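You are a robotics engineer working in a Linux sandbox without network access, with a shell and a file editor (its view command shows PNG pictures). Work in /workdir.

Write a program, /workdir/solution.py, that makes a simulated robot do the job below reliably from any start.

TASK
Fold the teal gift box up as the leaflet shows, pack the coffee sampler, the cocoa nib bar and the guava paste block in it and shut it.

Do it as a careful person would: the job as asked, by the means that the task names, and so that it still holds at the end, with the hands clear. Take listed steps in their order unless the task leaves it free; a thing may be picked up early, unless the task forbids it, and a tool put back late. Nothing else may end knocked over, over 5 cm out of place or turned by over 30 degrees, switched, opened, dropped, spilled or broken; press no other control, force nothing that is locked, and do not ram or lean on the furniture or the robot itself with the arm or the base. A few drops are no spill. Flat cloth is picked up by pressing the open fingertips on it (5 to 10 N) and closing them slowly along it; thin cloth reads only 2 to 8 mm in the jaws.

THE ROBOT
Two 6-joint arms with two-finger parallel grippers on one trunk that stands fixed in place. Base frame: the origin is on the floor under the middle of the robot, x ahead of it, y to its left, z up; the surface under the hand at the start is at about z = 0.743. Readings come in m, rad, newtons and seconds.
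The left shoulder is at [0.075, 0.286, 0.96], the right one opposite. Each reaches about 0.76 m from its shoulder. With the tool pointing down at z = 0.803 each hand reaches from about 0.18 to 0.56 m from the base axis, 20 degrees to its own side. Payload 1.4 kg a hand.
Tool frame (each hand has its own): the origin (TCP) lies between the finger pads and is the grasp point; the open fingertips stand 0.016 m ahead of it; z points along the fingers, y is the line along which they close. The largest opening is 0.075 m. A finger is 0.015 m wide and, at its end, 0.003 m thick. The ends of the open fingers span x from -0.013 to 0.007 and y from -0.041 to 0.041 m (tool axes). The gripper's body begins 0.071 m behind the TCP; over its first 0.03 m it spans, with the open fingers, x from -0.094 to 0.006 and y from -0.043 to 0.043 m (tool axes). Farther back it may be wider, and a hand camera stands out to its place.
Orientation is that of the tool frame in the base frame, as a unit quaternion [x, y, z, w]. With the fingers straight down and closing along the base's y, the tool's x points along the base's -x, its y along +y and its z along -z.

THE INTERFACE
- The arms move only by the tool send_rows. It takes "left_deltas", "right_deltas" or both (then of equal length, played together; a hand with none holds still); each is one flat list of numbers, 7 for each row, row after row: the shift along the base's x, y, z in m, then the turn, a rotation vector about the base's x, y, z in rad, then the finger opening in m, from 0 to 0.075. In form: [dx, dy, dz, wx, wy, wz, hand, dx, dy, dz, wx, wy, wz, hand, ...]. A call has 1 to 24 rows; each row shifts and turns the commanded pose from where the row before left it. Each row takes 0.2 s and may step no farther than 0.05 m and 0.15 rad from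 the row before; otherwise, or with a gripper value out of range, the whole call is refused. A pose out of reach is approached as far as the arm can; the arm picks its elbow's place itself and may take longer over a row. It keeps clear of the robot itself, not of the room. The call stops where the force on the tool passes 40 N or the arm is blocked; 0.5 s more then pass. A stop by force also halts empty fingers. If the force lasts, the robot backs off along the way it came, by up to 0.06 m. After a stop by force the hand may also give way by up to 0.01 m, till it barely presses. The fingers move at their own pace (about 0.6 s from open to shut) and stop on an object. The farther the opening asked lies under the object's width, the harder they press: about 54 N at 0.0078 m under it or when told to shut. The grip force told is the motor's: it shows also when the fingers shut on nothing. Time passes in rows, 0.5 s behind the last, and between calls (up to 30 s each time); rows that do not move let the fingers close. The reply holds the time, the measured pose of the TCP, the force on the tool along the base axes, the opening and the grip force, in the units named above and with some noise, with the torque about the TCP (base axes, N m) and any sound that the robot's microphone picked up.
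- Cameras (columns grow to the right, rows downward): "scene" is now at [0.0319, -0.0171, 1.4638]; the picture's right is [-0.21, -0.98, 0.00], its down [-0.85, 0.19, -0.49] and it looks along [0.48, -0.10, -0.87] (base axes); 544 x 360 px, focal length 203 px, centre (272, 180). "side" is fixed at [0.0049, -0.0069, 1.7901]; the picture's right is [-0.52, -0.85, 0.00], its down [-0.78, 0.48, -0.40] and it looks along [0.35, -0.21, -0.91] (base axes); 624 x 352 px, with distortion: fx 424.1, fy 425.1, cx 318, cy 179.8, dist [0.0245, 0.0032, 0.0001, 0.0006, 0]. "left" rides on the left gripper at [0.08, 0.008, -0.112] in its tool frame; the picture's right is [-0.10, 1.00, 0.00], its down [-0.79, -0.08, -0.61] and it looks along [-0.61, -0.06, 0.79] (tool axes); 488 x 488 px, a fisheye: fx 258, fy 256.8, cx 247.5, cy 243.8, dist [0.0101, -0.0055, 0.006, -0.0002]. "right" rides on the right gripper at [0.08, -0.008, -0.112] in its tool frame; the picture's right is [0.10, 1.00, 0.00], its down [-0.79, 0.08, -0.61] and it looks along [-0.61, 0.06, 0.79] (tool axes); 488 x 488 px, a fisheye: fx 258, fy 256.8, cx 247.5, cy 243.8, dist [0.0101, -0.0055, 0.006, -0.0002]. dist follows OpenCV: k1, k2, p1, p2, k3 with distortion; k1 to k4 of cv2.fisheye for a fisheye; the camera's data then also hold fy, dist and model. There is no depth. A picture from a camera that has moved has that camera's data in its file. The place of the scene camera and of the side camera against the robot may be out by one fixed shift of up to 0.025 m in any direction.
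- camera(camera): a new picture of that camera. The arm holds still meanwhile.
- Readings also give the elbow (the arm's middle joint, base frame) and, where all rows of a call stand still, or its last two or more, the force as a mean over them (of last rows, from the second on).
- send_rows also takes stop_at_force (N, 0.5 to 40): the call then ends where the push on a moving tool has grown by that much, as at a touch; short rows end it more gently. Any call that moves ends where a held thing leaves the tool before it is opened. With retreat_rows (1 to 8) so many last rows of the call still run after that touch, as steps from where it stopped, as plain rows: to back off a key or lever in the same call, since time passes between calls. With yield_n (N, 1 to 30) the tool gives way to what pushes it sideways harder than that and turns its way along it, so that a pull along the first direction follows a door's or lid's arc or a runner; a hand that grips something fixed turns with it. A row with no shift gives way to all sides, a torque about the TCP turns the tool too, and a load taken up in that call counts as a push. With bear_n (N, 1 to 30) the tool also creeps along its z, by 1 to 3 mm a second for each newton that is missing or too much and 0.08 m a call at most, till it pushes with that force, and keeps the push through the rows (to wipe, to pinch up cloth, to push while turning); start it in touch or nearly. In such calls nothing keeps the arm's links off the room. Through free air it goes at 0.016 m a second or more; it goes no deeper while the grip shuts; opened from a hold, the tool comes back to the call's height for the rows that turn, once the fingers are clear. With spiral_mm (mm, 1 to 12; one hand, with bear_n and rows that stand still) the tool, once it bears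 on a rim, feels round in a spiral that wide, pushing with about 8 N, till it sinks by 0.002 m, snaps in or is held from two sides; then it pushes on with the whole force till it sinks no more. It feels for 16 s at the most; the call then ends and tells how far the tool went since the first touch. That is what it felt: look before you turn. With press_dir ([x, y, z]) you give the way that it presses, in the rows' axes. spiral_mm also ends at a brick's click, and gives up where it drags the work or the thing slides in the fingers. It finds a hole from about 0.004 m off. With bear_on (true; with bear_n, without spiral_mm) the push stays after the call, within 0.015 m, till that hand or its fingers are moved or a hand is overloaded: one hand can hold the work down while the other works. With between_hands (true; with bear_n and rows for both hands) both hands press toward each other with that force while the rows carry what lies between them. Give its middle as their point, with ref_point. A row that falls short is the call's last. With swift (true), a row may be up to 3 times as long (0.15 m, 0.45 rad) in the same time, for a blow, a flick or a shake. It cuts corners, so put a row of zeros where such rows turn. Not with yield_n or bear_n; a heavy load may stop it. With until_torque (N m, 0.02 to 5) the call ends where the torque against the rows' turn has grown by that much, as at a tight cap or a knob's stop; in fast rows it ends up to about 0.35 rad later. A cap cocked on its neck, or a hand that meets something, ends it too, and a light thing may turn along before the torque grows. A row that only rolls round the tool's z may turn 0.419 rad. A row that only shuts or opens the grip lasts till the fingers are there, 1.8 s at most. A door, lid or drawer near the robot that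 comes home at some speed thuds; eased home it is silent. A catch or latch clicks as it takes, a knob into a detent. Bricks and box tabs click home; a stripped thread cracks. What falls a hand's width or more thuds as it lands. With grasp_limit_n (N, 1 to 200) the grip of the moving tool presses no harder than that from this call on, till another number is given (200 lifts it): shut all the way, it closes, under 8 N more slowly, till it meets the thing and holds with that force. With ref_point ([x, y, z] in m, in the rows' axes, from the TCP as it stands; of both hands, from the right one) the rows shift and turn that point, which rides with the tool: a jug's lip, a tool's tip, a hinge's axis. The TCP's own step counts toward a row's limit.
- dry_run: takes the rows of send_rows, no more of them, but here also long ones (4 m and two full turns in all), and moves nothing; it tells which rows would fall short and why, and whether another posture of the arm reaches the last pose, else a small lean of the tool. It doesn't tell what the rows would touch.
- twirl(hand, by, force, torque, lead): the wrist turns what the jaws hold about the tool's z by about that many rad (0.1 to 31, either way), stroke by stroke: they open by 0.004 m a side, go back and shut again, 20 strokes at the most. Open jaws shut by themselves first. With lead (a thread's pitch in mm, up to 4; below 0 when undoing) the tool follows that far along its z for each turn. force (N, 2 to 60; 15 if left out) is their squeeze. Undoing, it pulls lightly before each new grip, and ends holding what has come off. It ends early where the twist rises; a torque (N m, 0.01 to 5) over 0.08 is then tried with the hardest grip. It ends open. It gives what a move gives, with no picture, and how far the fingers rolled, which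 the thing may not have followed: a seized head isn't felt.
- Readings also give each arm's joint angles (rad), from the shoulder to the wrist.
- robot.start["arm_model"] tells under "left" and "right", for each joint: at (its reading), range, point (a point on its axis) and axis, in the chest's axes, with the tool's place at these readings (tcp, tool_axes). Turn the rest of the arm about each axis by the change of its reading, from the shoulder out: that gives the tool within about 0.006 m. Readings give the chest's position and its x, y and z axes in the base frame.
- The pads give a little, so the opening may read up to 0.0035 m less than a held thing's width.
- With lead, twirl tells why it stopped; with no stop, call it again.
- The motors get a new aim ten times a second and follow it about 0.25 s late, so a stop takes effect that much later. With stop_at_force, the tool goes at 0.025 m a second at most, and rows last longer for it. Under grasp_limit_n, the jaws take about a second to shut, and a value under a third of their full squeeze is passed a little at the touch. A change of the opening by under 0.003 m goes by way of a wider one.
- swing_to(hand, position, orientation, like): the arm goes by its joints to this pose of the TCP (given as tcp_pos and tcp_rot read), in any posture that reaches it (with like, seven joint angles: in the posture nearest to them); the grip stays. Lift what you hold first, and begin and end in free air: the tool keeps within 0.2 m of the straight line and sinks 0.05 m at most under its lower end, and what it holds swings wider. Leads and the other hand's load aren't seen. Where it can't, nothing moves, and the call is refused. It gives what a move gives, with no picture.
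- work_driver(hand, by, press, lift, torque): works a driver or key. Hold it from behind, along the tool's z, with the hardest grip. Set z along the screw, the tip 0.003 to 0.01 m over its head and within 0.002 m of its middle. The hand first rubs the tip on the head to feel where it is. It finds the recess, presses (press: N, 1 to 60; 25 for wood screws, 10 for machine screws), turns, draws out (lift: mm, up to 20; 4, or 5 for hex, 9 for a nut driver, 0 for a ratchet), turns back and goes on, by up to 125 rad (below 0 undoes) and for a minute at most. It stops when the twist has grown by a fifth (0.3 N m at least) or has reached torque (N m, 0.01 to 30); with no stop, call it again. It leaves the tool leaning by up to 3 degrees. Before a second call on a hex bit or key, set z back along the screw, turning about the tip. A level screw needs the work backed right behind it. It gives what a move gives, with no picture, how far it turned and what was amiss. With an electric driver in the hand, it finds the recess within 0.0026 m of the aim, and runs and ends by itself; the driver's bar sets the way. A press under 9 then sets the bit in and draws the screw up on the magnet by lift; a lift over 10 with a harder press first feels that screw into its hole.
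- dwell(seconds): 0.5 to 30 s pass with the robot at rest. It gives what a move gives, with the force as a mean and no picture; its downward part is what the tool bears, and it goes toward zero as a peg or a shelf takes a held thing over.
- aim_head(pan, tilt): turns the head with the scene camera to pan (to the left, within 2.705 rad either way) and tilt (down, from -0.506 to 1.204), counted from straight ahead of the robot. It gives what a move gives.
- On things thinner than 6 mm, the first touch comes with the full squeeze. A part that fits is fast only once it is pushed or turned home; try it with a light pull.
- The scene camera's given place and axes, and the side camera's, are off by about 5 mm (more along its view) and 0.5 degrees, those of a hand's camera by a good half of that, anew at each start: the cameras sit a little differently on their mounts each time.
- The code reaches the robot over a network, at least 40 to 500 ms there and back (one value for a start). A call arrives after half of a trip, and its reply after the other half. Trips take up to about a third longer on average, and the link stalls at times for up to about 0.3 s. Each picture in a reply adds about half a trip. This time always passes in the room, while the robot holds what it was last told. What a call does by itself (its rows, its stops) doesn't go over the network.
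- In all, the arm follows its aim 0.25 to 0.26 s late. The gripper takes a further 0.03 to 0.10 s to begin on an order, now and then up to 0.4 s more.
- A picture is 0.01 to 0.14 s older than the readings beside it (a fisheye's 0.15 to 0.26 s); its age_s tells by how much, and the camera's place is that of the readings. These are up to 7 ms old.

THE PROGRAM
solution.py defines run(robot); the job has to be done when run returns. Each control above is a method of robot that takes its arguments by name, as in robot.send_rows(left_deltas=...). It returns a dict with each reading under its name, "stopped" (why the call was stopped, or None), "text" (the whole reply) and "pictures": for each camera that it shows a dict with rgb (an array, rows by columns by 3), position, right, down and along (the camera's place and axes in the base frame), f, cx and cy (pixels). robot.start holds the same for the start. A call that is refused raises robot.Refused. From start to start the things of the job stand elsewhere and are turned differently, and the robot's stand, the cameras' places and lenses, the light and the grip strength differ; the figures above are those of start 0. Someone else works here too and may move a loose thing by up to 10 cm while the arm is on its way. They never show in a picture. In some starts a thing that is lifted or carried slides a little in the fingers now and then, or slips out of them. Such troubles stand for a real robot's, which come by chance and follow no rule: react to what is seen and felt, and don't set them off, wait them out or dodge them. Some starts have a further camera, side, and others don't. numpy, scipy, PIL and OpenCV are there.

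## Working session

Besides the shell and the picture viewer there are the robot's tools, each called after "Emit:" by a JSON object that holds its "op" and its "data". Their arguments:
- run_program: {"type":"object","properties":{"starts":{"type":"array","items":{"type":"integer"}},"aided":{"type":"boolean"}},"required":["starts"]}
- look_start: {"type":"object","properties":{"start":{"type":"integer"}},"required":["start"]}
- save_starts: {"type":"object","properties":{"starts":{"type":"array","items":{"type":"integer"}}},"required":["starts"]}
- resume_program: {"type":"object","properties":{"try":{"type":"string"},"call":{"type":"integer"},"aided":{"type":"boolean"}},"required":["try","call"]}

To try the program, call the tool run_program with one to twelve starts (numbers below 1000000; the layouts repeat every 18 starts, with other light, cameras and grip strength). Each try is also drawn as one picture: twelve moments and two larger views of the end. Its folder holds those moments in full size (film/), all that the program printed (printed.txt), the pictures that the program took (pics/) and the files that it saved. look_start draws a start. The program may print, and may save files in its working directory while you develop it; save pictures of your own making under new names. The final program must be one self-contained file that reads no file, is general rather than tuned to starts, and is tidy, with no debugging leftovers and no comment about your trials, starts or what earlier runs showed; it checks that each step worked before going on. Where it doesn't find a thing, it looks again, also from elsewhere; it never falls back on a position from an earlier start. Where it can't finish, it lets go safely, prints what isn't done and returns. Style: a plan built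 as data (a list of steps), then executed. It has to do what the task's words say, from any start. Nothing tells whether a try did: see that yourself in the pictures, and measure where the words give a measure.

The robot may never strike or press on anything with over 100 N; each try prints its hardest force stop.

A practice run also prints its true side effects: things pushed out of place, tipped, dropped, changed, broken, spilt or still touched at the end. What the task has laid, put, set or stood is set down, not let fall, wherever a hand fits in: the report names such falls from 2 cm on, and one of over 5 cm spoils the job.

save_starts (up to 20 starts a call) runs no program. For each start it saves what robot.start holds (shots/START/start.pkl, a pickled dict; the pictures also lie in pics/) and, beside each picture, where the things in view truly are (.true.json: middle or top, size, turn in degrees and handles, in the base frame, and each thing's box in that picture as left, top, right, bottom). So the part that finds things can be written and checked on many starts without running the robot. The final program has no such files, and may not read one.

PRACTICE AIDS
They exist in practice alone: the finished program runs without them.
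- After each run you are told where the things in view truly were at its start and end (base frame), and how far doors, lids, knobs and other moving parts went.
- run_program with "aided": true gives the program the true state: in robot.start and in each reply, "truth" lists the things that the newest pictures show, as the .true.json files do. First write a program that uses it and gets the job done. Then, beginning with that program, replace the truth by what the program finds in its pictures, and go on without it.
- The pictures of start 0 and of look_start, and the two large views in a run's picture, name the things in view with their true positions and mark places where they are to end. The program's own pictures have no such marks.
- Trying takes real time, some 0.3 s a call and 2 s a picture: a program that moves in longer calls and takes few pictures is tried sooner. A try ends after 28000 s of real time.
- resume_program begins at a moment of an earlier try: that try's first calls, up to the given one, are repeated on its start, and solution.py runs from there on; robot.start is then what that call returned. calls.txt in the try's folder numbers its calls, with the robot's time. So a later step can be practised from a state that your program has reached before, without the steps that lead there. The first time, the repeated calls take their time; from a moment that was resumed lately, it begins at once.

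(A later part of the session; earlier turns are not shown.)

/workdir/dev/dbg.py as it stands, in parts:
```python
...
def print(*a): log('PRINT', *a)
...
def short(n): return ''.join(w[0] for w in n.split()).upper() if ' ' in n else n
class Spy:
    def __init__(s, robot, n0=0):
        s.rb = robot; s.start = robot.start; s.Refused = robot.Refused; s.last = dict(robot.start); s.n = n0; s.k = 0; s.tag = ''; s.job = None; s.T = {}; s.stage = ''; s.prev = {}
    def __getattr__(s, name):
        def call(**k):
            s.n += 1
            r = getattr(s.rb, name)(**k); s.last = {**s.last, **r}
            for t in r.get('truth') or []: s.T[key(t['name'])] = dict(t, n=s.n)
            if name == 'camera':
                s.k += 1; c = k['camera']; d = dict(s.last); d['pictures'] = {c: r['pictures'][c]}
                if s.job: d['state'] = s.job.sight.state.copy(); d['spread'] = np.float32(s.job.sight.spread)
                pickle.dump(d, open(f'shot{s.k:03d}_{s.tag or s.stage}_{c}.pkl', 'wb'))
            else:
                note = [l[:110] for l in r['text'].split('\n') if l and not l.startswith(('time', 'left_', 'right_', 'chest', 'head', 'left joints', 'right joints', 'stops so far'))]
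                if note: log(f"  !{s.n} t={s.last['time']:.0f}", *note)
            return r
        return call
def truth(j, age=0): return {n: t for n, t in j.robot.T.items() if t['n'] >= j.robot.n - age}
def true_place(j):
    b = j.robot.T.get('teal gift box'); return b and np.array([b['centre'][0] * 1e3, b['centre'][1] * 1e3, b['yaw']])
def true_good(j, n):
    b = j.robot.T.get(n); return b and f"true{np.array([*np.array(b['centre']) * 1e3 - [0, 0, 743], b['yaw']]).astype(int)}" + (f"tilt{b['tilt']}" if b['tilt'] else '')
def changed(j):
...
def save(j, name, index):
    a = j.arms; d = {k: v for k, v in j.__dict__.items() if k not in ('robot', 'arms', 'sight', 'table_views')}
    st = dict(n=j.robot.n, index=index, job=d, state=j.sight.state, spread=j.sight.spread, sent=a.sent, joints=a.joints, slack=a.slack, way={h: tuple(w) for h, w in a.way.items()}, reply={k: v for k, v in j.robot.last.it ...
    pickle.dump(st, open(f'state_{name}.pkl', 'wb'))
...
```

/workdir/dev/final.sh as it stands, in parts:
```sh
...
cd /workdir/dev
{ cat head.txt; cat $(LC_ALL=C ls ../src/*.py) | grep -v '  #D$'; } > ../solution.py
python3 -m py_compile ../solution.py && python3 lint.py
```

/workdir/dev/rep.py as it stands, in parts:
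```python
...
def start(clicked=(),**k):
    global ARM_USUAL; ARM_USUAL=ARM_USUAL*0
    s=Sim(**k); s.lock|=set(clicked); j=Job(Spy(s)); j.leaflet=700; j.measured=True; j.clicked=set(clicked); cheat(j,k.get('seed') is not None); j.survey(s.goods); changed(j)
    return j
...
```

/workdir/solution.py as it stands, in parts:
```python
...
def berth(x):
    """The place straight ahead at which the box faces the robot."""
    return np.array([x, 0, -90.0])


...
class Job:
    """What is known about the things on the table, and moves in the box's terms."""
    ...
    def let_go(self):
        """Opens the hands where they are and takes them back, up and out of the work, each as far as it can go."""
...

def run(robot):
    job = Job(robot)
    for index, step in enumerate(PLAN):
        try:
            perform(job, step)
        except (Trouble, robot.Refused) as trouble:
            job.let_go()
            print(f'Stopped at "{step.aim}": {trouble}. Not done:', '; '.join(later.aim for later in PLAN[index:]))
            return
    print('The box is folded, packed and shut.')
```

View /tmp/m.png

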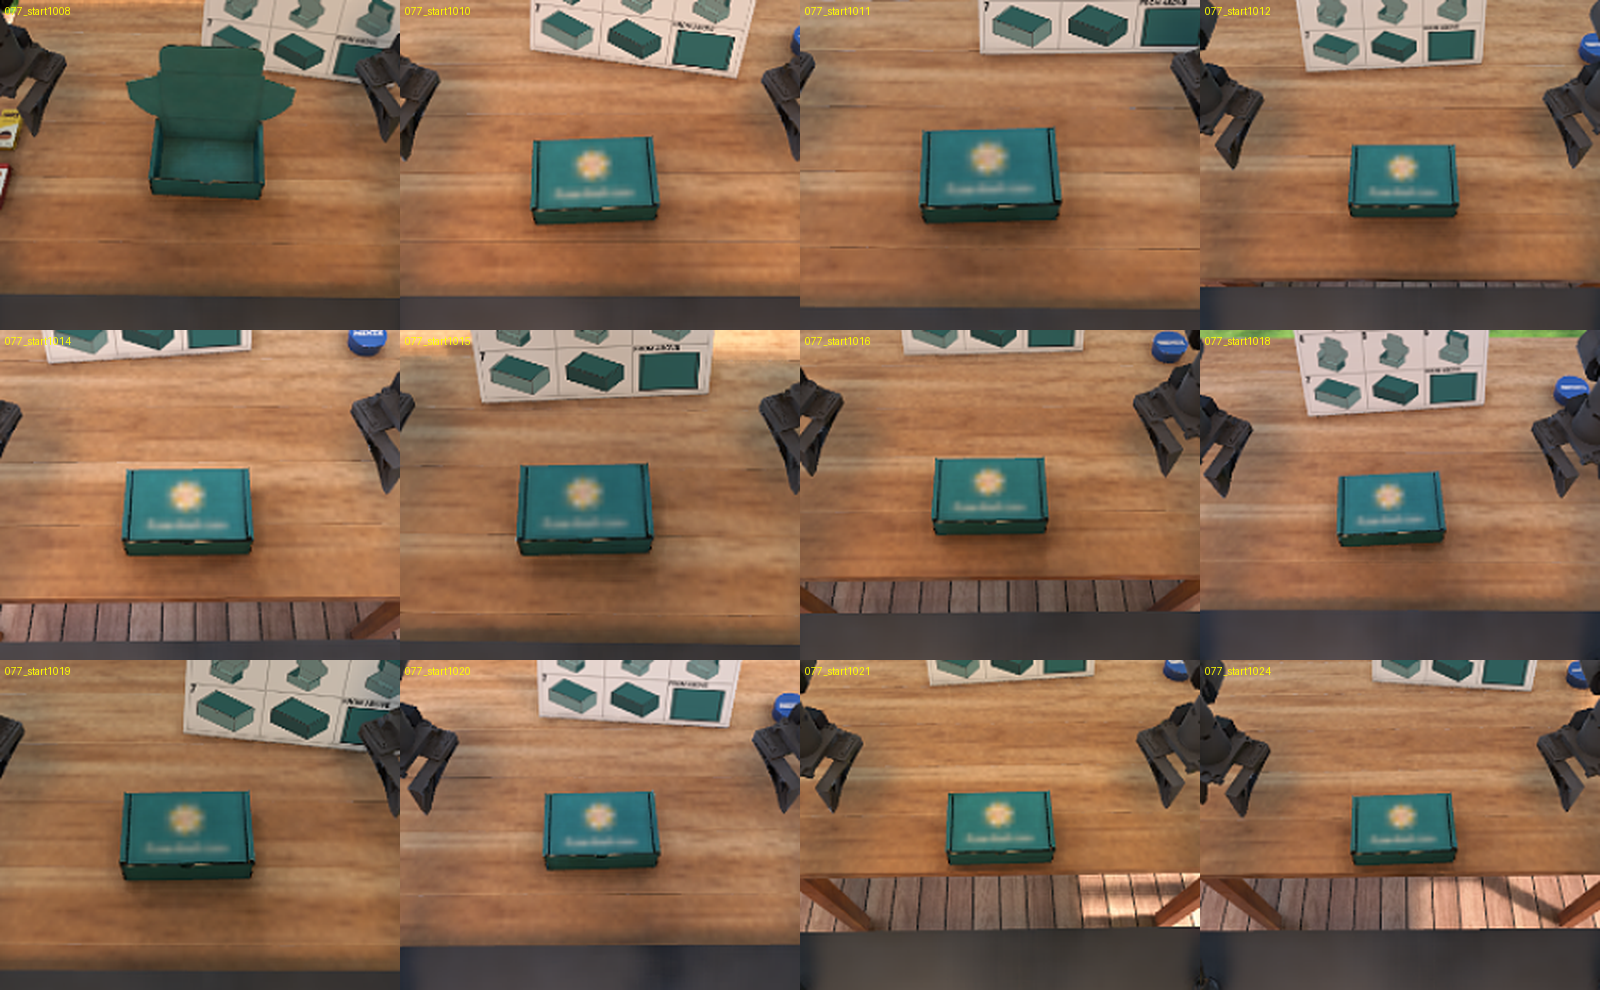

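View /tmp/m2.png

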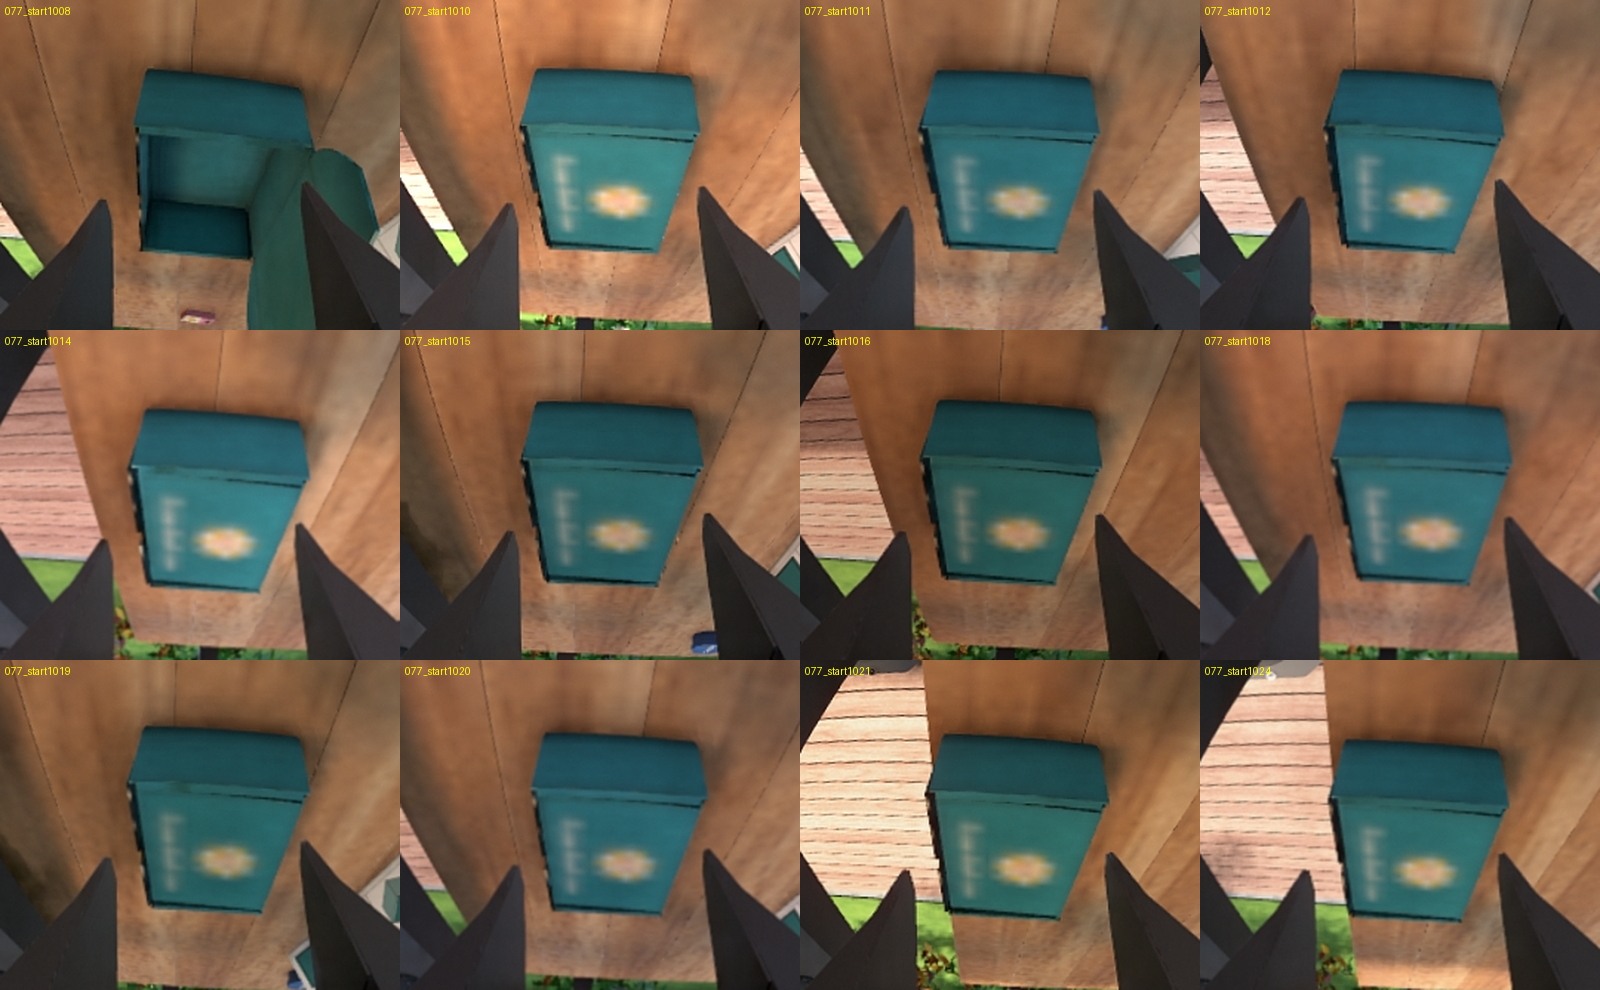

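```bash
cd /workdir/runs; cat > /workdir/dev/packed.py <<'E'
import sys, glob
from PIL import Image, ImageDraw
ds=sorted(glob.glob(f'/workdir/runs/{sys.argv[1]}_start*'))
W=Image.new('RGB',(4*400,3*330))
for i,d in enumerate(ds):
    fs=sorted(glob.glob(d+'/pics/*_scene.png'),key=lambda f:int(f.split('/')[-1].split('_')[0]))
    f=fs[-int(sys.argv[2])]
    im=Image.open(f).convert('RGB'); w,h=im.size
    im=im.crop((w//2-65,h//2-62,w//2+65,h//2+45)).resize((400,330),Image.LANCZOS)
    ImageDraw.Draw(im).text((5,5),d.split('/')[-1]+' '+f.split('/')[-1],fill=(255,255,0))
    W.paste(im,((i%4)*400,(i//4)*330))
W.save('/tmp/m.png')
E
python3 /workdir/dev/packed.py 077 3
cd /workdir; python3 - <<'E'
s=open('/tmp/solution_077.py').read()
s=s[:s.index('def run(robot):')]+'''
class Spy:
    def __init__(self, robot):
        self._r = robot
    def __getattr__(self, name):
        f = getattr(self._r, name)
        if name in ('send_rows', 'dwell', 'swing_to', 'camera'):
            def g(**k):
                r = f(**k)
                print(name, [x for x in k], 'click' in r['text'], r['text'][:90].replace('\\n', ' | '), '...', [l for l in r['text'].split('\\n') if 'sound' in l or 'click' in l])
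                return r
            return g
        return f

def run(robot):
    print(robot.start['text'])
    job = Job(Spy(robot))
    job.sight.place[:] = berth(415)
    job.let_go()
'''
open('solution.py','w').write(s)
E
python3 -c "import solution; print('ok')"; grep -h "palm\|eased\|squeezed" runs/076_start97/printed.txt | cut -c1-200 | head -20
```

```text
ok
```

View /tmp/m.png

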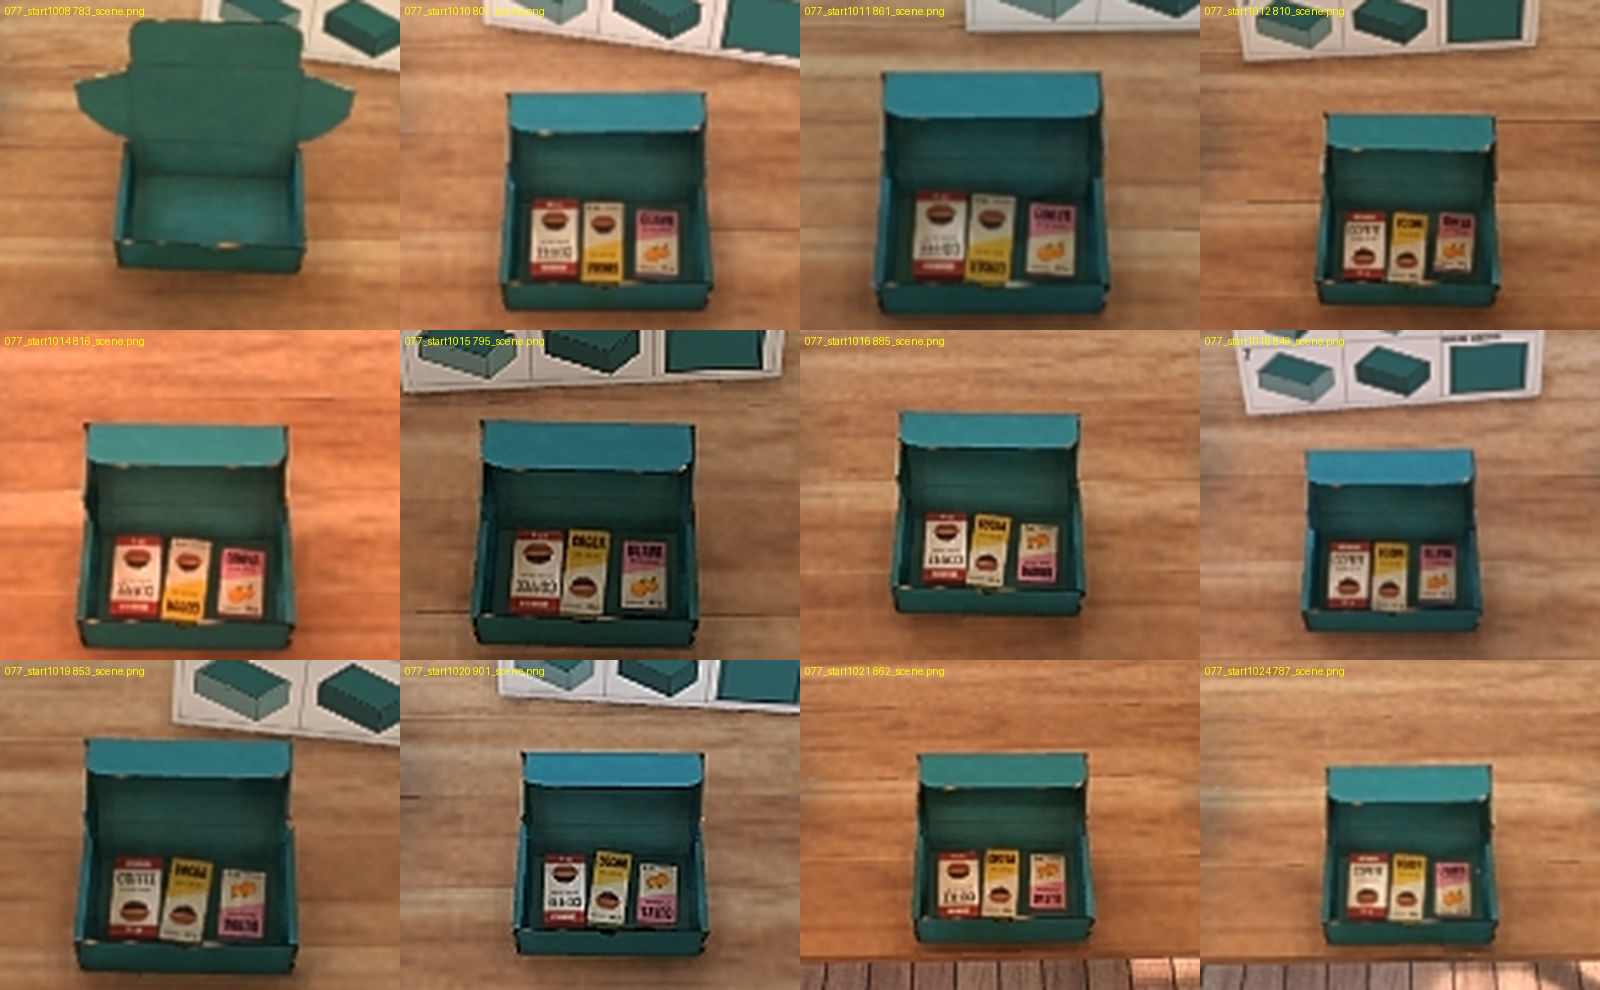

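Emit:
{"op": "resume_program", "data": {"try": "077_start1008", "call": 517}}

```text
start 1008: the program ran to its end; ended at 1177 s after 10 calls; force stops 1, the hardest at 40 N; side effects: none; picture: runs/078_start1008/film.png
truly, at the start (base frame, m): teal gift box middle [0.292, -0.061, 0.744], turned -117.0 degrees; coffee sampler middle [0.227, 0.172, 0.753], turned 57.0 degrees; teal gift box inside top [0.295, -0.063, 0.746], turned -117.0 degrees; cocoa nib bar middle [0.474, 0.234, 0.751], turned -112.0 degrees; guava paste block middle [0.447, -0.566, 0.751], turned -110.0 degrees; teal gift box right back ear middle [0.318, -0.212, 0.744], turned to 0.0 degrees (shut 90.0, open 0.0); teal gift box right outer wall middle [0.232, -0.177, 0.744], turned to 0.0 degrees (shut 90.0, open 0.0); teal gift box left front ear middle [0.265, 0.09, 0.744], turned to -0.0 degrees (shut 90.0, open 0.0); teal gift box right wall top middle [0.216, -0.209, 0.744], turned to 0.0 degrees (shut 90.0, open 0.0); teal gift box left outer wall middle [0.352, 0.056, 0.744], turned to 0.0 degrees (shut 90.0, open 0.0); teal gift box front wall middle [0.208, -0.018, 0.744], turned to 0.0 degrees (shut 90.0, open 0.0); teal gift box back wall middle [0.376, -0.104, 0.744], turned to -0.0 degrees (shut 90.0, open 0.0); teal gift box left wall top middle [0.368, 0.088, 0.744], turned to 0.0 degrees (shut 90.0, open 0.0); teal gift box right inner wall middle [0.2, -0.241, 0.744], turned to 0.0 degrees (shut 90.0, open 0.0); teal gift box right front ear middle [0.153, -0.128, 0.744], turned to -0.0 degrees (shut 90.0, open 0.0); teal gift box left inner wall middle [0.384, 0.119, 0.744], turned to 0.0 degrees (shut 90.0, open 0.0)
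truly, at the end (base frame, m): teal gift box middle [0.419, -0.008, 0.744], turned -90.0 degrees; coffee sampler middle [0.375, 0.38, 0.753], turned 90.0 degrees; teal gift box inside top [0.423, -0.008, 0.746], turned -90.0 degrees; cocoa nib bar middle [0.499, 0.381, 0.751], turned -91.0 degrees; guava paste block middle [0.447, -0.566, 0.751], turned -110.0 degrees; teal gift box right lid wing middle [0.487, -0.12, 0.87], turned to 0.3 degrees (shut 90.0, open 0.0); teal gift box left lid wing middle [0.489, 0.103, 0.87], turned to 1.1 degrees (shut 90.0, open 0.0); teal gift box right wall top middle [0.419, -0.103, 0.809], turned to 91.1 degrees (shut 90.0, open 0.0); teal gift box left wall top middle [0.42, 0.087, 0.81], turned to 80.2 degrees (shut 90.0, open 0.0); teal gift box right outer wall middle [0.419, -0.107, 0.777], turned to 89.6 degrees (shut 90.0, open 0.0); teal gift box right front ear middle [0.384, -0.103, 0.776], turned to 89.5 degrees (shut 90.0, open 0.0); teal gift box right inner wall middle [0.419, -0.099, 0.777], turned to 88.3 degrees (shut 90.0, open 0.0); teal gift box right back ear middle [0.455, -0.103, 0.777], turned to 89.5 degrees (shut 90.0, open 0.0); teal gift box left outer wall middle [0.42, 0.091, 0.777], turned to 89.6 degrees (shut 90.0, open 0.0); teal gift box left front ear middle [0.386, 0.087, 0.776], turned to 89.6 degrees (shut 90.0, open 0.0); teal gift box left inner wall middle [0.42, 0.083, 0.779], turned to 99.1 degrees (shut 90.0, open 0.0)
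truly, parts that move: teal gift box right back ear turns from 90 (shut) to 0 (open) degrees: 0 at the start, -2.6 to 150.5 on the way, 89.5 at the end; teal gift box right outer wall turns from 90 (shut) to 0 (open) degrees: 0 at the start, -0.7 to 90.8 on the way, 89.6 at the end; teal gift box left front ear turns from 90 (shut) to 0 (open) degrees: -0 at the start, -17.4 to 168 on the way, 89.6 at the end; teal gift box right wall top turns from 90 (shut) to 0 (open) degrees: 0 at the start, -0.5 to 98.5 on the way, 91.1 at the end; teal gift box left outer wall turns from 90 (shut) to 0 (open) degrees: 0 at the start, -0.1 to 90.5 on the way, 89.6 at the end; teal gift box front wall turns from 90 (shut) to 0 (open) degrees: 0 at the start, 0 to 144.2 on the way, 89.4 at the end; teal gift box back wall turns from 90 (shut) to 0 (open) degrees: -0 at the start, -0 to 86.7 on the way, 86.5 at the end; teal gift box left wall top turns from 90 (shut) to 0 (open) degrees: 0 at the start, -0.7 to 97.9 on the way, 80.2 at the end
time: 1155.8
left_tcp_pos: [0.4239, 0.0862, 0.7786]
left_tcp_rot: [0.001, 0.921, -0.001, 0.389]
left_force: [-0.5, -0.9, 0.0]
left_mean force: [4.08, -5.24, -3.74]
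left_torque: [-0.04, 0.03, 0.08]
left_grip_width: 0.0084
left_grip_force: 40.3
left_joint angles: [0.66, 0.531, 0.0, 2.225, -0.298, 2.023, 0.494]
left_elbow: [0.1817, 0.2044, 1.1863]
right_tcp_pos: [0.3562, -0.0665, 0.7941]
right_tcp_rot: [-0.654, 0.695, 0.234, 0.188]
right_force: [1.7, 1.3, -0.2]
right_mean force: [-3.89, -3.56, 17.44]
right_torque: [0.11, -0.01, -0.09]
right_grip_width: 0.0026
right_grip_force: 53.9
right_joint angles: [0.517, 0.483, 0.0, 2.053, 0.316, 1.025, -0.911]
right_elbow: [0.1866, -0.228, 1.1942]
left joints allow a turn about the tool's z of: [2.618, -1.571]
chest position: [0.0001, 0.0, 0.96]
chest axes: [[1.0, 0.0, 0.0], [0.0, 1.0, 0.0], [0.0, 0.0, 1.0]]
head pan, tilt: [0.0, 1.051]
stops so far: 1, the hardest at 40 N
stopped in row 4 (right hand): the force on the tool passed its limit at 40 N (the readings are from after the stop); the commanded pose is now the measured one
send_rows ['left_deltas', 'grasp_limit_n'] False time: 1157.4 | left_tcp_pos: [0.4239, 0.0863, 0.7787] | left_tcp_rot: [0.001, 0.921, -0.001, 0 ... []
send_rows ['right_deltas', 'grasp_limit_n'] False time: 1159.1 | left_tcp_pos: [0.4239, 0.0863, 0.7787] | left_tcp_rot: [0.001, 0.921, -0.001, 0 ... []
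send_rows ['left_deltas'] False time: 1160.7 | left_tcp_pos: [0.3798, 0.0866, 0.8401] | left_tcp_rot: [0.003, 0.922, 0.001, 0. ... []
send_rows ['right_deltas'] False time: 1162.3 | left_tcp_pos: [0.3795, 0.0868, 0.8397] | left_tcp_rot: [0.003, 0.922, 0.002, 0. ... []
send_rows ['left_deltas'] False time: 1163.9 | left_tcp_pos: [0.3817, 0.0883, 0.9148] | left_tcp_rot: [0.001, 0.922, 0.001, 0. ... []
send_rows ['right_deltas'] False time: 1165.3 | left_tcp_pos: [0.3816, 0.0879, 0.9153] | left_tcp_rot: [0.002, 0.922, 0.001, 0. ... []
send_rows ['left_deltas'] False time: 1167.7 | left_tcp_pos: [0.3821, 0.249, 0.9149] | left_tcp_rot: [0.0, 0.922, 0.002, 0.388 ... []
send_rows ['right_deltas'] False time: 1170.1 | left_tcp_pos: [0.3817, 0.2493, 0.9142] | left_tcp_rot: [0.0, 0.922, 0.003, 0.38 ... []
send_rows ['left_deltas'] False time: 1172.9 | left_tcp_pos: [0.3947, 0.2995, 0.9303] | left_tcp_rot: [0.172, 0.985, 0.002, 0. ... []
send_rows ['right_deltas'] False time: 1176.4 | left_tcp_pos: [0.3951, 0.2996, 0.9304] | left_tcp_rot: [0.171, 0.985, 0.001, 0. ... []
```

```bash
cd /workdir; cp solution.py /tmp/probe_078.py; cp /tmp/solution_077.py solution.py; cmp solution.py runs/077_start1010/solution.py && echo restored; ls runs/076_start97; grep -n "def tab" -A22 dev/*.py src/*.py | head -60
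```

```text
restored
calls.txt
film
film.png
log.txt
pics
printed.txt
shot001_0a_scene.pkl
shot002_0a_left.pkl
shot003_0a_right.pkl
shot004_0a_left.pkl
shot005_0a_right.pkl
shot006_0a_left.pkl
shot007_0a_right.pkl
shot008_0a_left.pkl
shot009_0a_right.pkl
shot010_0a_left.pkl
shot011_0a_right.pkl
shot012_0a_left.pkl
shot013_0a_right.pkl
shot014_0a_scene.pkl
shot015_0a_left.pkl
shot016_0a_right.pkl
shot017_0a_scene.pkl
shot018_0a_scene.pkl
shot019_1a_left.pkl
shot020_1a_left.pkl
shot021_2a_left.pkl
shot022_2a_left.pkl
shot023_4a_scene.pkl
shot024_4b_scene.pkl
shot025_5a_left.pkl
shot026_5a_right.pkl
shot027_5a_left.pkl
shot028_5a_right.pkl
shot029_5a_left.pkl
shot030_5a_right.pkl
shot031_5a_left.pkl
shot032_5a_right.pkl
shot033_6a_left.pkl
shot034_6a_right.pkl
shot035_6a_scene.pkl
shot036_6b_left.pkl
shot037_6b_right.pkl
shot038_6b_scene.pkl
shot039_7a_left.pkl
shot040_7a_right.pkl
shot041_7a_scene.pkl
shot042_7b_left.pkl
shot043_7b_right.pkl
shot044_7b_scene.pkl
shot045_8a_left.pkl
shot046_8a_right.pkl
shot047_8a_scene.pkl
shot048_8b_left.pkl
shot049_8b_right.pkl
shot050_8b_scene.pkl
shot051_8c_left.pkl
shot052_8c_right.pkl
shot053_8c_scene.pkl
shot054_8d_left.pkl
shot055_8d_right.pkl
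shot056_8d_scene.pkl
shot057_9a_left.pkl
shot058_9a_right.pkl
shot059_9a_scene.pkl
shot060_9a_left.pkl
shot061_9a_right.pkl
shot062_9a_scene.pkl
shot063_9b_left.pkl
shot064_9b_right.pkl
shot065_9b_scene.pkl
shot066_9c_left.pkl
shot067_9c_right.pkl
shot068_9c_scene.pkl
shot069_9d_left.pkl
shot070_9d_right.pkl
shot071_9d_scene.pkl
shot072_10a_left.pkl
shot073_10a_right.pkl
shot074_10a_scene.pkl
shot075_11a_left.pkl
shot076_11a_right.pkl
shot077_11a_scene.pkl
shot078_12a_left.pkl
shot079_12a_right.pkl
shot080_12a_scene.pkl
shot081_13a_left.pkl
shot082_13a_right.pkl
shot083_13a_scene.pkl
shot084_14a_left.pkl
shot085_14a_right.pkl
shot086_14a_scene.pkl
shot087_15a_left.pkl
shot088_15a_right.pkl
shot089_15a_scene.pkl
shot090_16a_left.pkl
shot091_16a_right.pkl
shot092_16a_scene.pkl
shot093_17a_left.pkl
shot094_17a_right.pkl
shot095_17a_scene.pkl
shot096_square_scene.pkl
shot097_loose_scene.pkl
shot098_loose_scene.pkl
shot099_18a_left.pkl
shot100_18a_right.pkl
shot101_18a_scene.pkl
shot102_19a_left.pkl
shot103_19a_right.pkl
shot104_19a_scene.pkl
shot105_20a_left.pkl
shot106_over_left.pkl
shot107_20a_left.pkl
shot108_20a_left.pkl
shot109_20a_right.pkl
shot110_20a_scene.pkl
shot111_21a_left.pkl
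shot112_over_left.pkl
shot113_21a_left.pkl
shot114_21a_left.pkl
shot115_21a_right.pkl
shot116_21a_scene.pkl
shot117_22a_right.pkl
shot118_over_right.pkl
shot119_22a_right.pkl
shot120_22a_left.pkl
shot121_22a_right.pkl
shot122_22a_scene.pkl
shot123_23a_left.pkl
shot124_23a_right.pkl
shot125_23a_scene.pkl
shot126_23a_left.pkl
shot127_23a_right.pkl
shot128_23a_scene.pkl
shot129_24a_left.pkl
shot130_24a_right.pkl
shot131_24a_scene.pkl
shot132_25a_left.pkl
shot133_25a_right.pkl
shot134_25a_scene.pkl
shot135_26a_left.pkl
shot136_26a_right.pkl
shot137_26a_scene.pkl
shot138_27a_left.pkl
shot139_27a_right.pkl
shot140_27a_scene.pkl
shot141_27a_left.pkl
shot142_27a_scene.pkl
shot143_27a_left.pkl
shot144_27a_right.pkl
shot145_27a_scene.pkl
solution.py
state_0a.pkl
state_10a.pkl
state_11a.pkl
state_12a.pkl
state_13a.pkl
state_14a.pkl
state_15a.pkl
state_16a.pkl
state_17a.pkl
state_18a.pkl
state_19a.pkl
state_1a.pkl
state_20a.pkl
state_21a.pkl
state_22a.pkl
state_23a.pkl
state_24a.pkl
state_25a.pkl
state_26a.pkl
state_27a.pkl
state_2a.pkl
state_4a.pkl
state_4b.pkl
state_5a.pkl
state_6a.pkl
state_6b.pkl
state_7a.pkl
state_7b.pkl
state_8a.pkl
state_8b.pkl
state_8c.pkl
state_8d.pkl
state_9a.pkl
state_9b.pkl
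state_9c.pkl
state_9d.pkl
dev/dbg.py:43:def tab(j, tag, hand):
dev/dbg.py-44-    T = truth(j); t, i = (T.get(f'{hand} {n}', {}).get('now') for n in ('top', 'inner'))
dev/dbg.py-45-    log(' ', j.robot.n, tag, j.tip(hand).round(), f"g{j.arms.opening(hand):.1f} gf{j.robot.last[hand + '_grip_force']} F{np.round(j.robot.last[hand + '_force'])} t={t} i={i} heard={j.arms.heard}")
dev/dbg.py-46-def gauge(j):
dev/dbg.py-47-    if true_place(j) is not None: j.gauge = offset(true_place(j), j.sight.place); log('gauge', j.gauge, 'errors', [np.degrees(j.arms.errors[h][:6]) for h in HANDS])
dev/dbg.py-48-def compare(j):
dev/dbg.py-49-    T = truth(j, 6); f = j.sight.folds; tp = true_place(j); seen = getattr(j, 'said', {}); j.said = dict(f)
dev/dbg.py-50-    log(' look', j.sight.note, j.sight.place.round(), tp is not None and f"err{offset(tp, j.sight.place) - getattr(j, 'gauge', 0)}",
dev/dbg.py-51-        ' '.join(f"{short(n)}={a:.0f}" + (f"({T[n]['now']:.0f})" if n in T else '') for n, a in f.items() if abs(a - seen.get(n, 0)) > 3 or n in T and abs(T[n]['now'] - a) > 5))
dev/dbg.py-52-def snap(j, cam, tag): j.robot.tag = tag; j.robot.camera(camera=cam); j.robot.tag = ''
dev/dbg.py-53-def note_margin(arms, h, ways):
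dev/dbg.py-54-    m = arms.margin(h, *ways)
dev/dbg.py-55-    if m < 0:
dev/dbg.py-56-        w = min(ways, key=lambda w: arms.margin(h, w)); f = sys._getframe()
dev/dbg.py-57-        names = []
dev/dbg.py-58-        while f and len(names) < 6: names.append(f'{f.f_code.co_name}:{f.f_lineno}'); f = f.f_back
dev/dbg.py-59-        log('  margin', h, round(m, 2), w.p.round(), np.array2string(joints_for(h, w.p, w.R, arms.errors[h])[0], precision=2), names[2:5])
dev/dbg.py-60-def in_trouble(j, e):
dev/dbg.py-61-    log('TROUBLE', repr(e)[:100], [f'{f.name}:{f.lineno}' for f in traceback.extract_tb(e.__traceback__)][1:-1])
dev/dbg.py-62-    for h in HANDS: rep(j, 'exc', h); snap(j, h, 'exc')
dev/dbg.py-63-    snap(j, 'scene', 'exc')
dev/dbg.py-64-def save(j, name, index):
dev/dbg.py-65-    a = j.arms; d = {k: v for k, v in j.__dict__.items() if k not in ('robot', 'arms', 'sight', 'table_views')}
--
dev/e28.py:1:def tab(j, tag, hand):
dev/e28.py-2-    T = truth(j); t, i = (T.get(f'{hand} {n}', {}).get('now') for n in ('wall top', 'inner wall'))
dev/e28.py-3-    s = f't={t} i={i} X={98.1 - 6.8 * sin(t) - 65.9 * sin(180 - t - i):.1f} Z={66.6 + 6.8 * cos(t) - 65.9 * cos(180 - t - i):.1f}' if t and i else ''
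dev/e28.py-4-    log(j.robot.n, tag, j.tip(hand).round(), f"g{j.arms.opening(hand):.1f} gf{j.robot.last[hand + '_grip_force']} F{np.round(j.robot.last[hand + '_force'])}", s, true_place(j))
dev/e28.py-5-def home(job, hand):
dev/e28.py-6-    def at(Z, grip, f=0, up=0): return job.way(hand, 94.5, 22 - up * 0.7, Z + up, nod=45, grip=grip, push=(0, 0, -f))
dev/e28.py-7-    def deep(gap, Y, nod): return job.way(hand, 100 + (gap - 10) / 6, Y, 24, nod=nod, gap=gap, finger=1)
dev/e28.py-8-    job.go(hand, deep(32, 10, 35), deep(26, 22, 45), step=8); tab(job, 'deep', hand)
dev/e28.py-9-    job.go(hand, deep(18, 22, 45), *[at(24, 0)] * 7, grasp_limit_n=200); tab(job, 'squeezed', hand)
dev/e28.py-10-    for f, n in ((10, 18), (18, 18), (20, 12), (22, 8)):
dev/e28.py-11-        job.go(hand, *[at(15, 0, f)] * 3, step=8, grasp_limit_n=n); tab(job, f'palm{f}', hand)
dev/e28.py-12-        if clicked(job): break
dev/e28.py-13-    job.go(hand, *[at(15, 0, f)] * 3, grasp_limit_n=4); tab(job, 'eased', hand)
dev/e28.py-14-    job.go(hand, *[at(15, 40, f)] * 2, at(18, 40, 3), grasp_limit_n=200); tab(job, 'open', hand)
dev/e28.py-15-def out(job, hand):
dev/e28.py-16-    w = job.arms.way[hand]; w = w._replace(grip=40, push=np.zeros(3))
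dev/e28.py-17-    job.go(hand, w, w, w, w._replace(p=w.p - w.R[:, 2] * 90), step=15); rep(job, 'out', hand)
dev/e28.py-18-def lid_work(j):
dev/e28.py-19-    off = take_lid(j, 'left'); fold_tuck(j, 'right', 130); j.sight.folds['tuck'] = 76; j.go('left', *off); cheat(j); save(j, 'tuck')
dev/e28.py-20-    start_wings(j); j.sight.folds.update({'left wing': 40, 'right wing': 40}); cheat(j); save(j, 'w1'); fold_wings(j)
dev/e28.py-21-    look(j, 'flaps'); save(j, 'flaps'); shut(j); look(j, 'shut')
dev/e28.py-22-def hold_side(job, hand):
dev/e28.py-23-    def at(grip, f=0, up=0): return job.way(hand, 94.5, 10 - up * 0.6, 28 + up, nod=32, grip=grip, push=(0, 0, -f))
--
dev/rep.py:132:def tab(j,tag,hand): _tab(j,tag,hand); hits(j,tag)
dev/rep.py-133-def snap(*a): pass
dev/rep.py-134-def save(*a): pass
dev/rep.py-135-class Spy:
dev/rep.py-136-    def __init__(s,rb): s.rb=rb; s.start=s.last=rb.start; s.Refused=rb.Refused; s.n=0; s.prev={}; s.note(rb.start)
dev/rep.py-137-    def note(s,r): s.last=r; s.T={key(t['name']):dict(t,n=s.n) for t in r['truth']}; return r
dev/rep.py-138-    def __getattr__(s,name):
dev/rep.py-139-        def call(**k): s.n+=1; return s.note(getattr(s.rb,name)(**k))
dev/rep.py-140-        return call
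dev/rep.py-141-def cheat(j,noise=1):
dev/rep.py-142-    s=j.robot.rb; T=j.robot.T; r=s.rng
dev/rep.py-143-    j.sight.place[:]=true_place(j)+noise*(s.bias+r.normal(size=3)*[.6,.6,.3]); j.sight.shape[3:]=[T[n]['now']+noise*r.normal()*(1.5 if n in('back','lid','front') else 2.5) for n in FOLDS]
```

```bash
cd /workdir/dev; cat sm.sh; echo ----; cat sq.py | head -40; echo ----; cat final.sh; echo ----; cat mk.sh
```

```text
#!/bin/bash
# summary
for d in /workdir/runs/$1*; do echo "#### $(basename $d) $(grep '^== ' $d/log.txt | awk '{print $2}' | tr '\n' ' ')"; grep -E '^(TROUBLE|EXC|FINISHED|end t|let_go)' $d/log.txt | cut -c1-${W:-170}; done
----
import pickle,glob,re,sys
def key(n): return n.replace('teal gift box ', '').replace(' wall top', ' top').replace(' wall', '').replace('lid wing', 'wing').replace(' flap', '')
def short(n): return ''.join(w[0] for w in n.split()).upper() if ' ' in n else n
for d in sorted(glob.glob('076_start*')):
    L=open(d+'/log.txt').read()
    if '== 18a' not in L: continue
    seg=re.split(r'== \d+[a-z] ',L[L.index('== 18a')+7:])[0]
    f=sorted(glob.glob(d+'/shot*square*'))
    if not f: continue
    T={short(key(t['name'])):t.get('now') for t in pickle.load(open(f[0],'rb'))['truth']}
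    ts=re.findall(r' (\w+) \[.*?t=([\d.]+) i=([\d.]+) heard=(\d+)',seg)
    first=next((i for i,t in enumerate(ts) if int(t[3])),None)
    half=re.search(r'half .*\n(.*)',seg)[1].split(); rolled=re.search(r'rolled .*\n(.*)',seg)[1].split()
    print(d[:3],d[-2:],'click@',first,'t',[round(float(t[1])) for t in ts[:3]],'|',' '.join(f'{k}={T[k]:.0f}' for k in ('front','back','RFE','RBE','LFE','LBE','RO','LO') if T.get(k) is not None),'|',' '.join(x for x in half if x[:2] in('RT','RI','RO')),'|',' '.join(rolled))
----
#!/bin/bash
cd /workdir/dev
{ cat head.txt; cat $(LC_ALL=C ls ../src/*.py) | grep -v '  #D$'; } > ../solution.py
python3 -m py_compile ../solution.py && python3 lint.py
----
#!/bin/bash
# mk.sh LAST [RUNDIR-prefix STATE]...   (extra code in $X)
cd /workdir/dev; cat $(LC_ALL=C ls ../src/*.py) dbg.py $X > ../solution.py; echo "LAST = $1" >> ../solution.py; shift
[ -n "$2" ] && python3 - "$@" <<'P'
import base64,zlib,glob,pickle,sys,os
a=sys.argv[1:]; S={}
for r,s in zip(a[::2],a[1::2]):
    f=glob.glob(f'/workdir/runs/{r}*/state_{s}.pkl')[0]; b=open(f,'rb').read(); d=pickle.loads(b); print(os.path.basename(os.path.dirname(f)),'call',d['n'])
    S[d['reply']['time']]=base64.b64encode(zlib.compress(b))
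open('../solution.py','a').write('\nSTATE=%r\n'%S)
P
python3 -m py_compile ../solution.py
```

```bash
cd /workdir/runs; python3 - <<'E'
import glob,re
for d in sorted(glob.glob('07[456]_start*')):
    try: L=open(d+'/log.txt').read()
    except: continue
    parts=re.split(r'== (\d+[a-z]) ',L)
    out=[]
    for tag,seg in zip(parts[1::2],parts[2::2]):
        if tag[:2] not in('18','19'): continue
        ts=re.findall(r' (\w+) \[.*?t=([\d.]+) i=([\d.]+) heard=(\d+)',seg)
        if not ts: out.append(tag+':-'); continue
        h0=int(ts[0][3]); first=next((t for t in ts if int(t[3])>h0),None)
        s=f"{tag}: heard {ts[0][3]}->{ts[-1][3]} at {first and first[:3]} end t{ts[-1][1]}"
        if not first:
            looks=re.findall(r' look .*',seg)
            s+=' LOOK '+(' '.join(x for x in looks[-1].split() if x[:2] in('RT','RI','RO','LT','LI','LO')) if looks else '')
        out.append(s)
    print(d[:3],d[9:],' | '.join(out))
E
```

```text
074 58 18a: heard 0->2 at ('palm10', '79.9', '100.4') end t81.1 | 19a: heard 2->4 at ('palm18', '80.2', '100.2') end t90.8
074 59 18a: heard 0->2 at ('palm10', '80.0', '100.4') end t85.9 | 19a: heard 2->4 at ('palm10', '80.1', '100.3') end t90.9
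074 60 18a: heard 0->2 at ('palm18', '80.2', '100.1') end t89.5 | 19a: heard 2->4 at ('palm21', '82.3', '98.1') end t91.6
074 61 18a: heard 0->2 at ('palm10', '79.8', '100.5') end t83.0 | 19a: heard 2->4 at ('palm18', '80.2', '100.1') end t85.5
074 63 18a: heard 0->2 at ('palm18', '80.5', '99.9') end t88.3 | 19a: heard 2->4 at ('palm18', '79.9', '100.4') end t81.8
074 64 18a: heard 0->0 at None end t70.5 LOOK LO=41(38) RO=41(40) RT=39(37) RI=57(58) | 18b: heard 0->0 at None end t73.4 LOOK RO=45(45) RT=49(43) RI=65(69) | 18c: heard 0->0 at None end t68.0 LOOK RT=38(31) RI=52(60)
074 65 18a: heard 0->0 at None end t65.7 LOOK LO=41(38) RO=41(40) RT=39(30) RI=50(59) | 18b: heard 0->0 at None end t69.4 LOOK RT=42(34) RI=55(63) | 18c: heard 0->0 at None end t67.4 LOOK RT=38(36) RI=64(66)
074 66 18a: heard 0->0 at None end t66.3 LOOK LO=42(37) LI=11(18) RO=41(40) RT=33(31) RI=55(58) | 18b: heard 0->0 at None end t69.0 LOOK LI=12(18) RO=49(50) RT=57(42) RI=54(71) | 18c: heard 0->0 at None end t56.2 LOOK RO=41(40) RT=39(25) RI=45(60)
074 68 
074 69 18a: heard 0->2 at ('palm18', '79.8', '100.5') end t81.0 | 19a: heard 2->4 at ('palm21', '80.3', '100.0') end t90.5
074 70 18a: heard 0->2 at ('open', '80.3', '98.9') end t80.1 | 19a: heard 2->4 at ('palm10', '79.7', '100.7') end t91.1
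074 71 18a: heard 0->2 at ('open', '80.6', '98.7') end t80.7 | 19a: heard 2->4 at ('palm18', '80.0', '100.3') end t90.4
075 72 18a: heard 0->0 at None end t61.0 LOOK LO=40(39) RO=41(40) RT=40(31) RI=47(57) | 18b: heard 0->2 at ('palm24', '80.7', '99.6') end t89.9 | 19a: heard 2->2 at None end t0.6 LOOK LO=11(11) LT=0(1) LI=29(24) | 19b: heard 2->2 at None end t0.1 LOOK  | 19c:-
075 73 18a: heard 0->2 at ('palm25', '80.1', '100.1') end t80.8 | 19a: heard 2->4 at ('palm21', '80.2', '100.1') end t89.8
075 74 18a: heard 0->2 at ('palm10', '80.1', '100.2') end t80.3 | 19a: heard 2->4 at ('palm18', '80.4', '100.0') end t91.2
075 75 18a: heard 0->2 at ('palm10', '80.4', '99.9') end t89.4 | 19a: heard 2->4 at ('palm10', '79.7', '100.6') end t90.7
075 80 18a: heard 0->2 at ('palm21', '80.2', '100.1') end t89.9 | 19a: heard 2->4 at ('palm18', '79.8', '100.5') end t91.0
075 82 18a: heard 0->2 at ('palm10', '80.1', '100.3') end t84.8 | 19a: heard 2->4 at ('palm10', '80.1', '100.2') end t90.7
075 83 18a: heard 0->2 at ('palm21', '80.3', '100.0') end t84.5 | 19a: heard 2->4 at ('palm18', '79.7', '100.7') end t90.4
075 84 18a: heard 0->0 at None end t61.7 LOOK LO=41(39) RT=45(38) RI=64(68) | 18b: heard 0->0 at None end t64.7 LOOK LO=23(12) LT=-11(1) LI=23(27) RT=48(38) RI=60(69) | 18c: heard 0->0 at None end t49.2 LOOK LO=14(13) LT=-4(1) LI=31(27) RT=46(39) RI=66(72)
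075 85 18a: heard 0->2 at ('palm18', '80.2', '100.1') end t88.5 | 19a: heard 2->4 at ('palm24', '90.4', '90.0') end t90.6
075 86 18a: heard 0->0 at None end t70.2 LOOK LO=43(39) LI=13(19) RO=40(40) RT=37(35) RI=56(58) | 18b: heard 0->2 at ('palm21', '80.9', '99.4') end t90.1 | 19a: heard 2->4 at ('palm18', '80.3', '100.0') end t91.0
075 87 18a: heard 0->0 at None end t65.6 LOOK LO=40(38) LT=-4(1) RO=41(40) RT=39(28) RI=46(58) | 18b: heard 0->2 at ('palm24', '81.3', '99.0') end t87.6 | 19a: heard 2->4 at ('palm21', '82.6', '97.7') end t90.1
075 88 18a: heard 0->2 at ('palm24', '80.2', '100.1') end t83.0 | 19a: heard 2->4 at ('palm18', '79.8', '100.6') end t89.9
076 102 18a: heard 0->2 at ('palm18', '80.4', '99.9') end t87.4 | 19a: heard 2->4 at ('palm18', '80.2', '100.2') end t90.3
076 104 18a: heard 0->2 at ('palm10', '79.8', '100.5') end t90.8 | 19a: heard 2->4 at ('palm10', '80.1', '100.3') end t90.7
076 105 18a: heard 0->2 at ('palm10', '79.7', '100.6') end t81.2 | 19a: heard 2->4 at ('palm18', '80.6', '99.7') end t90.6
076 106 18a: heard 0->2 at ('palm18', '80.5', '99.8') end t90.8 | 19a: heard 2->4 at ('palm18', '80.6', '99.8') end t90.8
076 107 18a: heard 0->2 at ('open', '93.1', '86.3') end t93.1 | 19a: heard 2->4 at ('palm18', '80.4', '100.0') end t90.6
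076 90 18a: heard 0->2 at ('palm24', '79.6', '100.7') end t80.1 | 19a: heard 2->4 at ('palm10', '79.8', '100.6') end t91.0
076 91 18a: heard 0->2 at ('palm18', '80.9', '99.5') end t90.8 | 19a: heard 2->4 at ('palm18', '80.2', '100.1') end t89.8
076 94 18a: heard 0->2 at ('palm10', '80.1', '100.2') end t90.9 | 19a: heard 2->4 at ('squeezed', '81.6', '98.8') end t82.4
076 95 18a: heard 0->2 at ('palm10', '79.7', '100.6') end t82.9 | 19a: heard 2->4 at ('open', '90.7', '88.7') end t90.7
076 96 18a: heard 0->0 at None end t63.8 LOOK LO=35(26) LT=-8(1) LI=18(24) RO=41(40) RT=41(32) RI=46(55) | 18b:- | 18c: heard 0->0 at None end t63.0 LOOK LO=39(30) LT=-8(1) LI=18(23) RO=50(52) RT=50(39) RI=61(71) | 18d:- | 18e: heard 0->2 at ('palm24', '82.3', '98.0') end t89.5 | 19a: heard 2->4 at ('open', '89.9', '89.5') end t89.9
076 97 18a: heard 0->2 at ('palm10', '79.9', '100.5') end t82.6 | 19a: heard 2->4 at ('palm10', '79.7', '100.6') end t91.4
076 99 18a: heard 0->2 at ('palm18', '79.8', '100.5') end t90.8 | 19a: heard 2->4 at ('palm10', '80.4', '99.9') end t90.3
```

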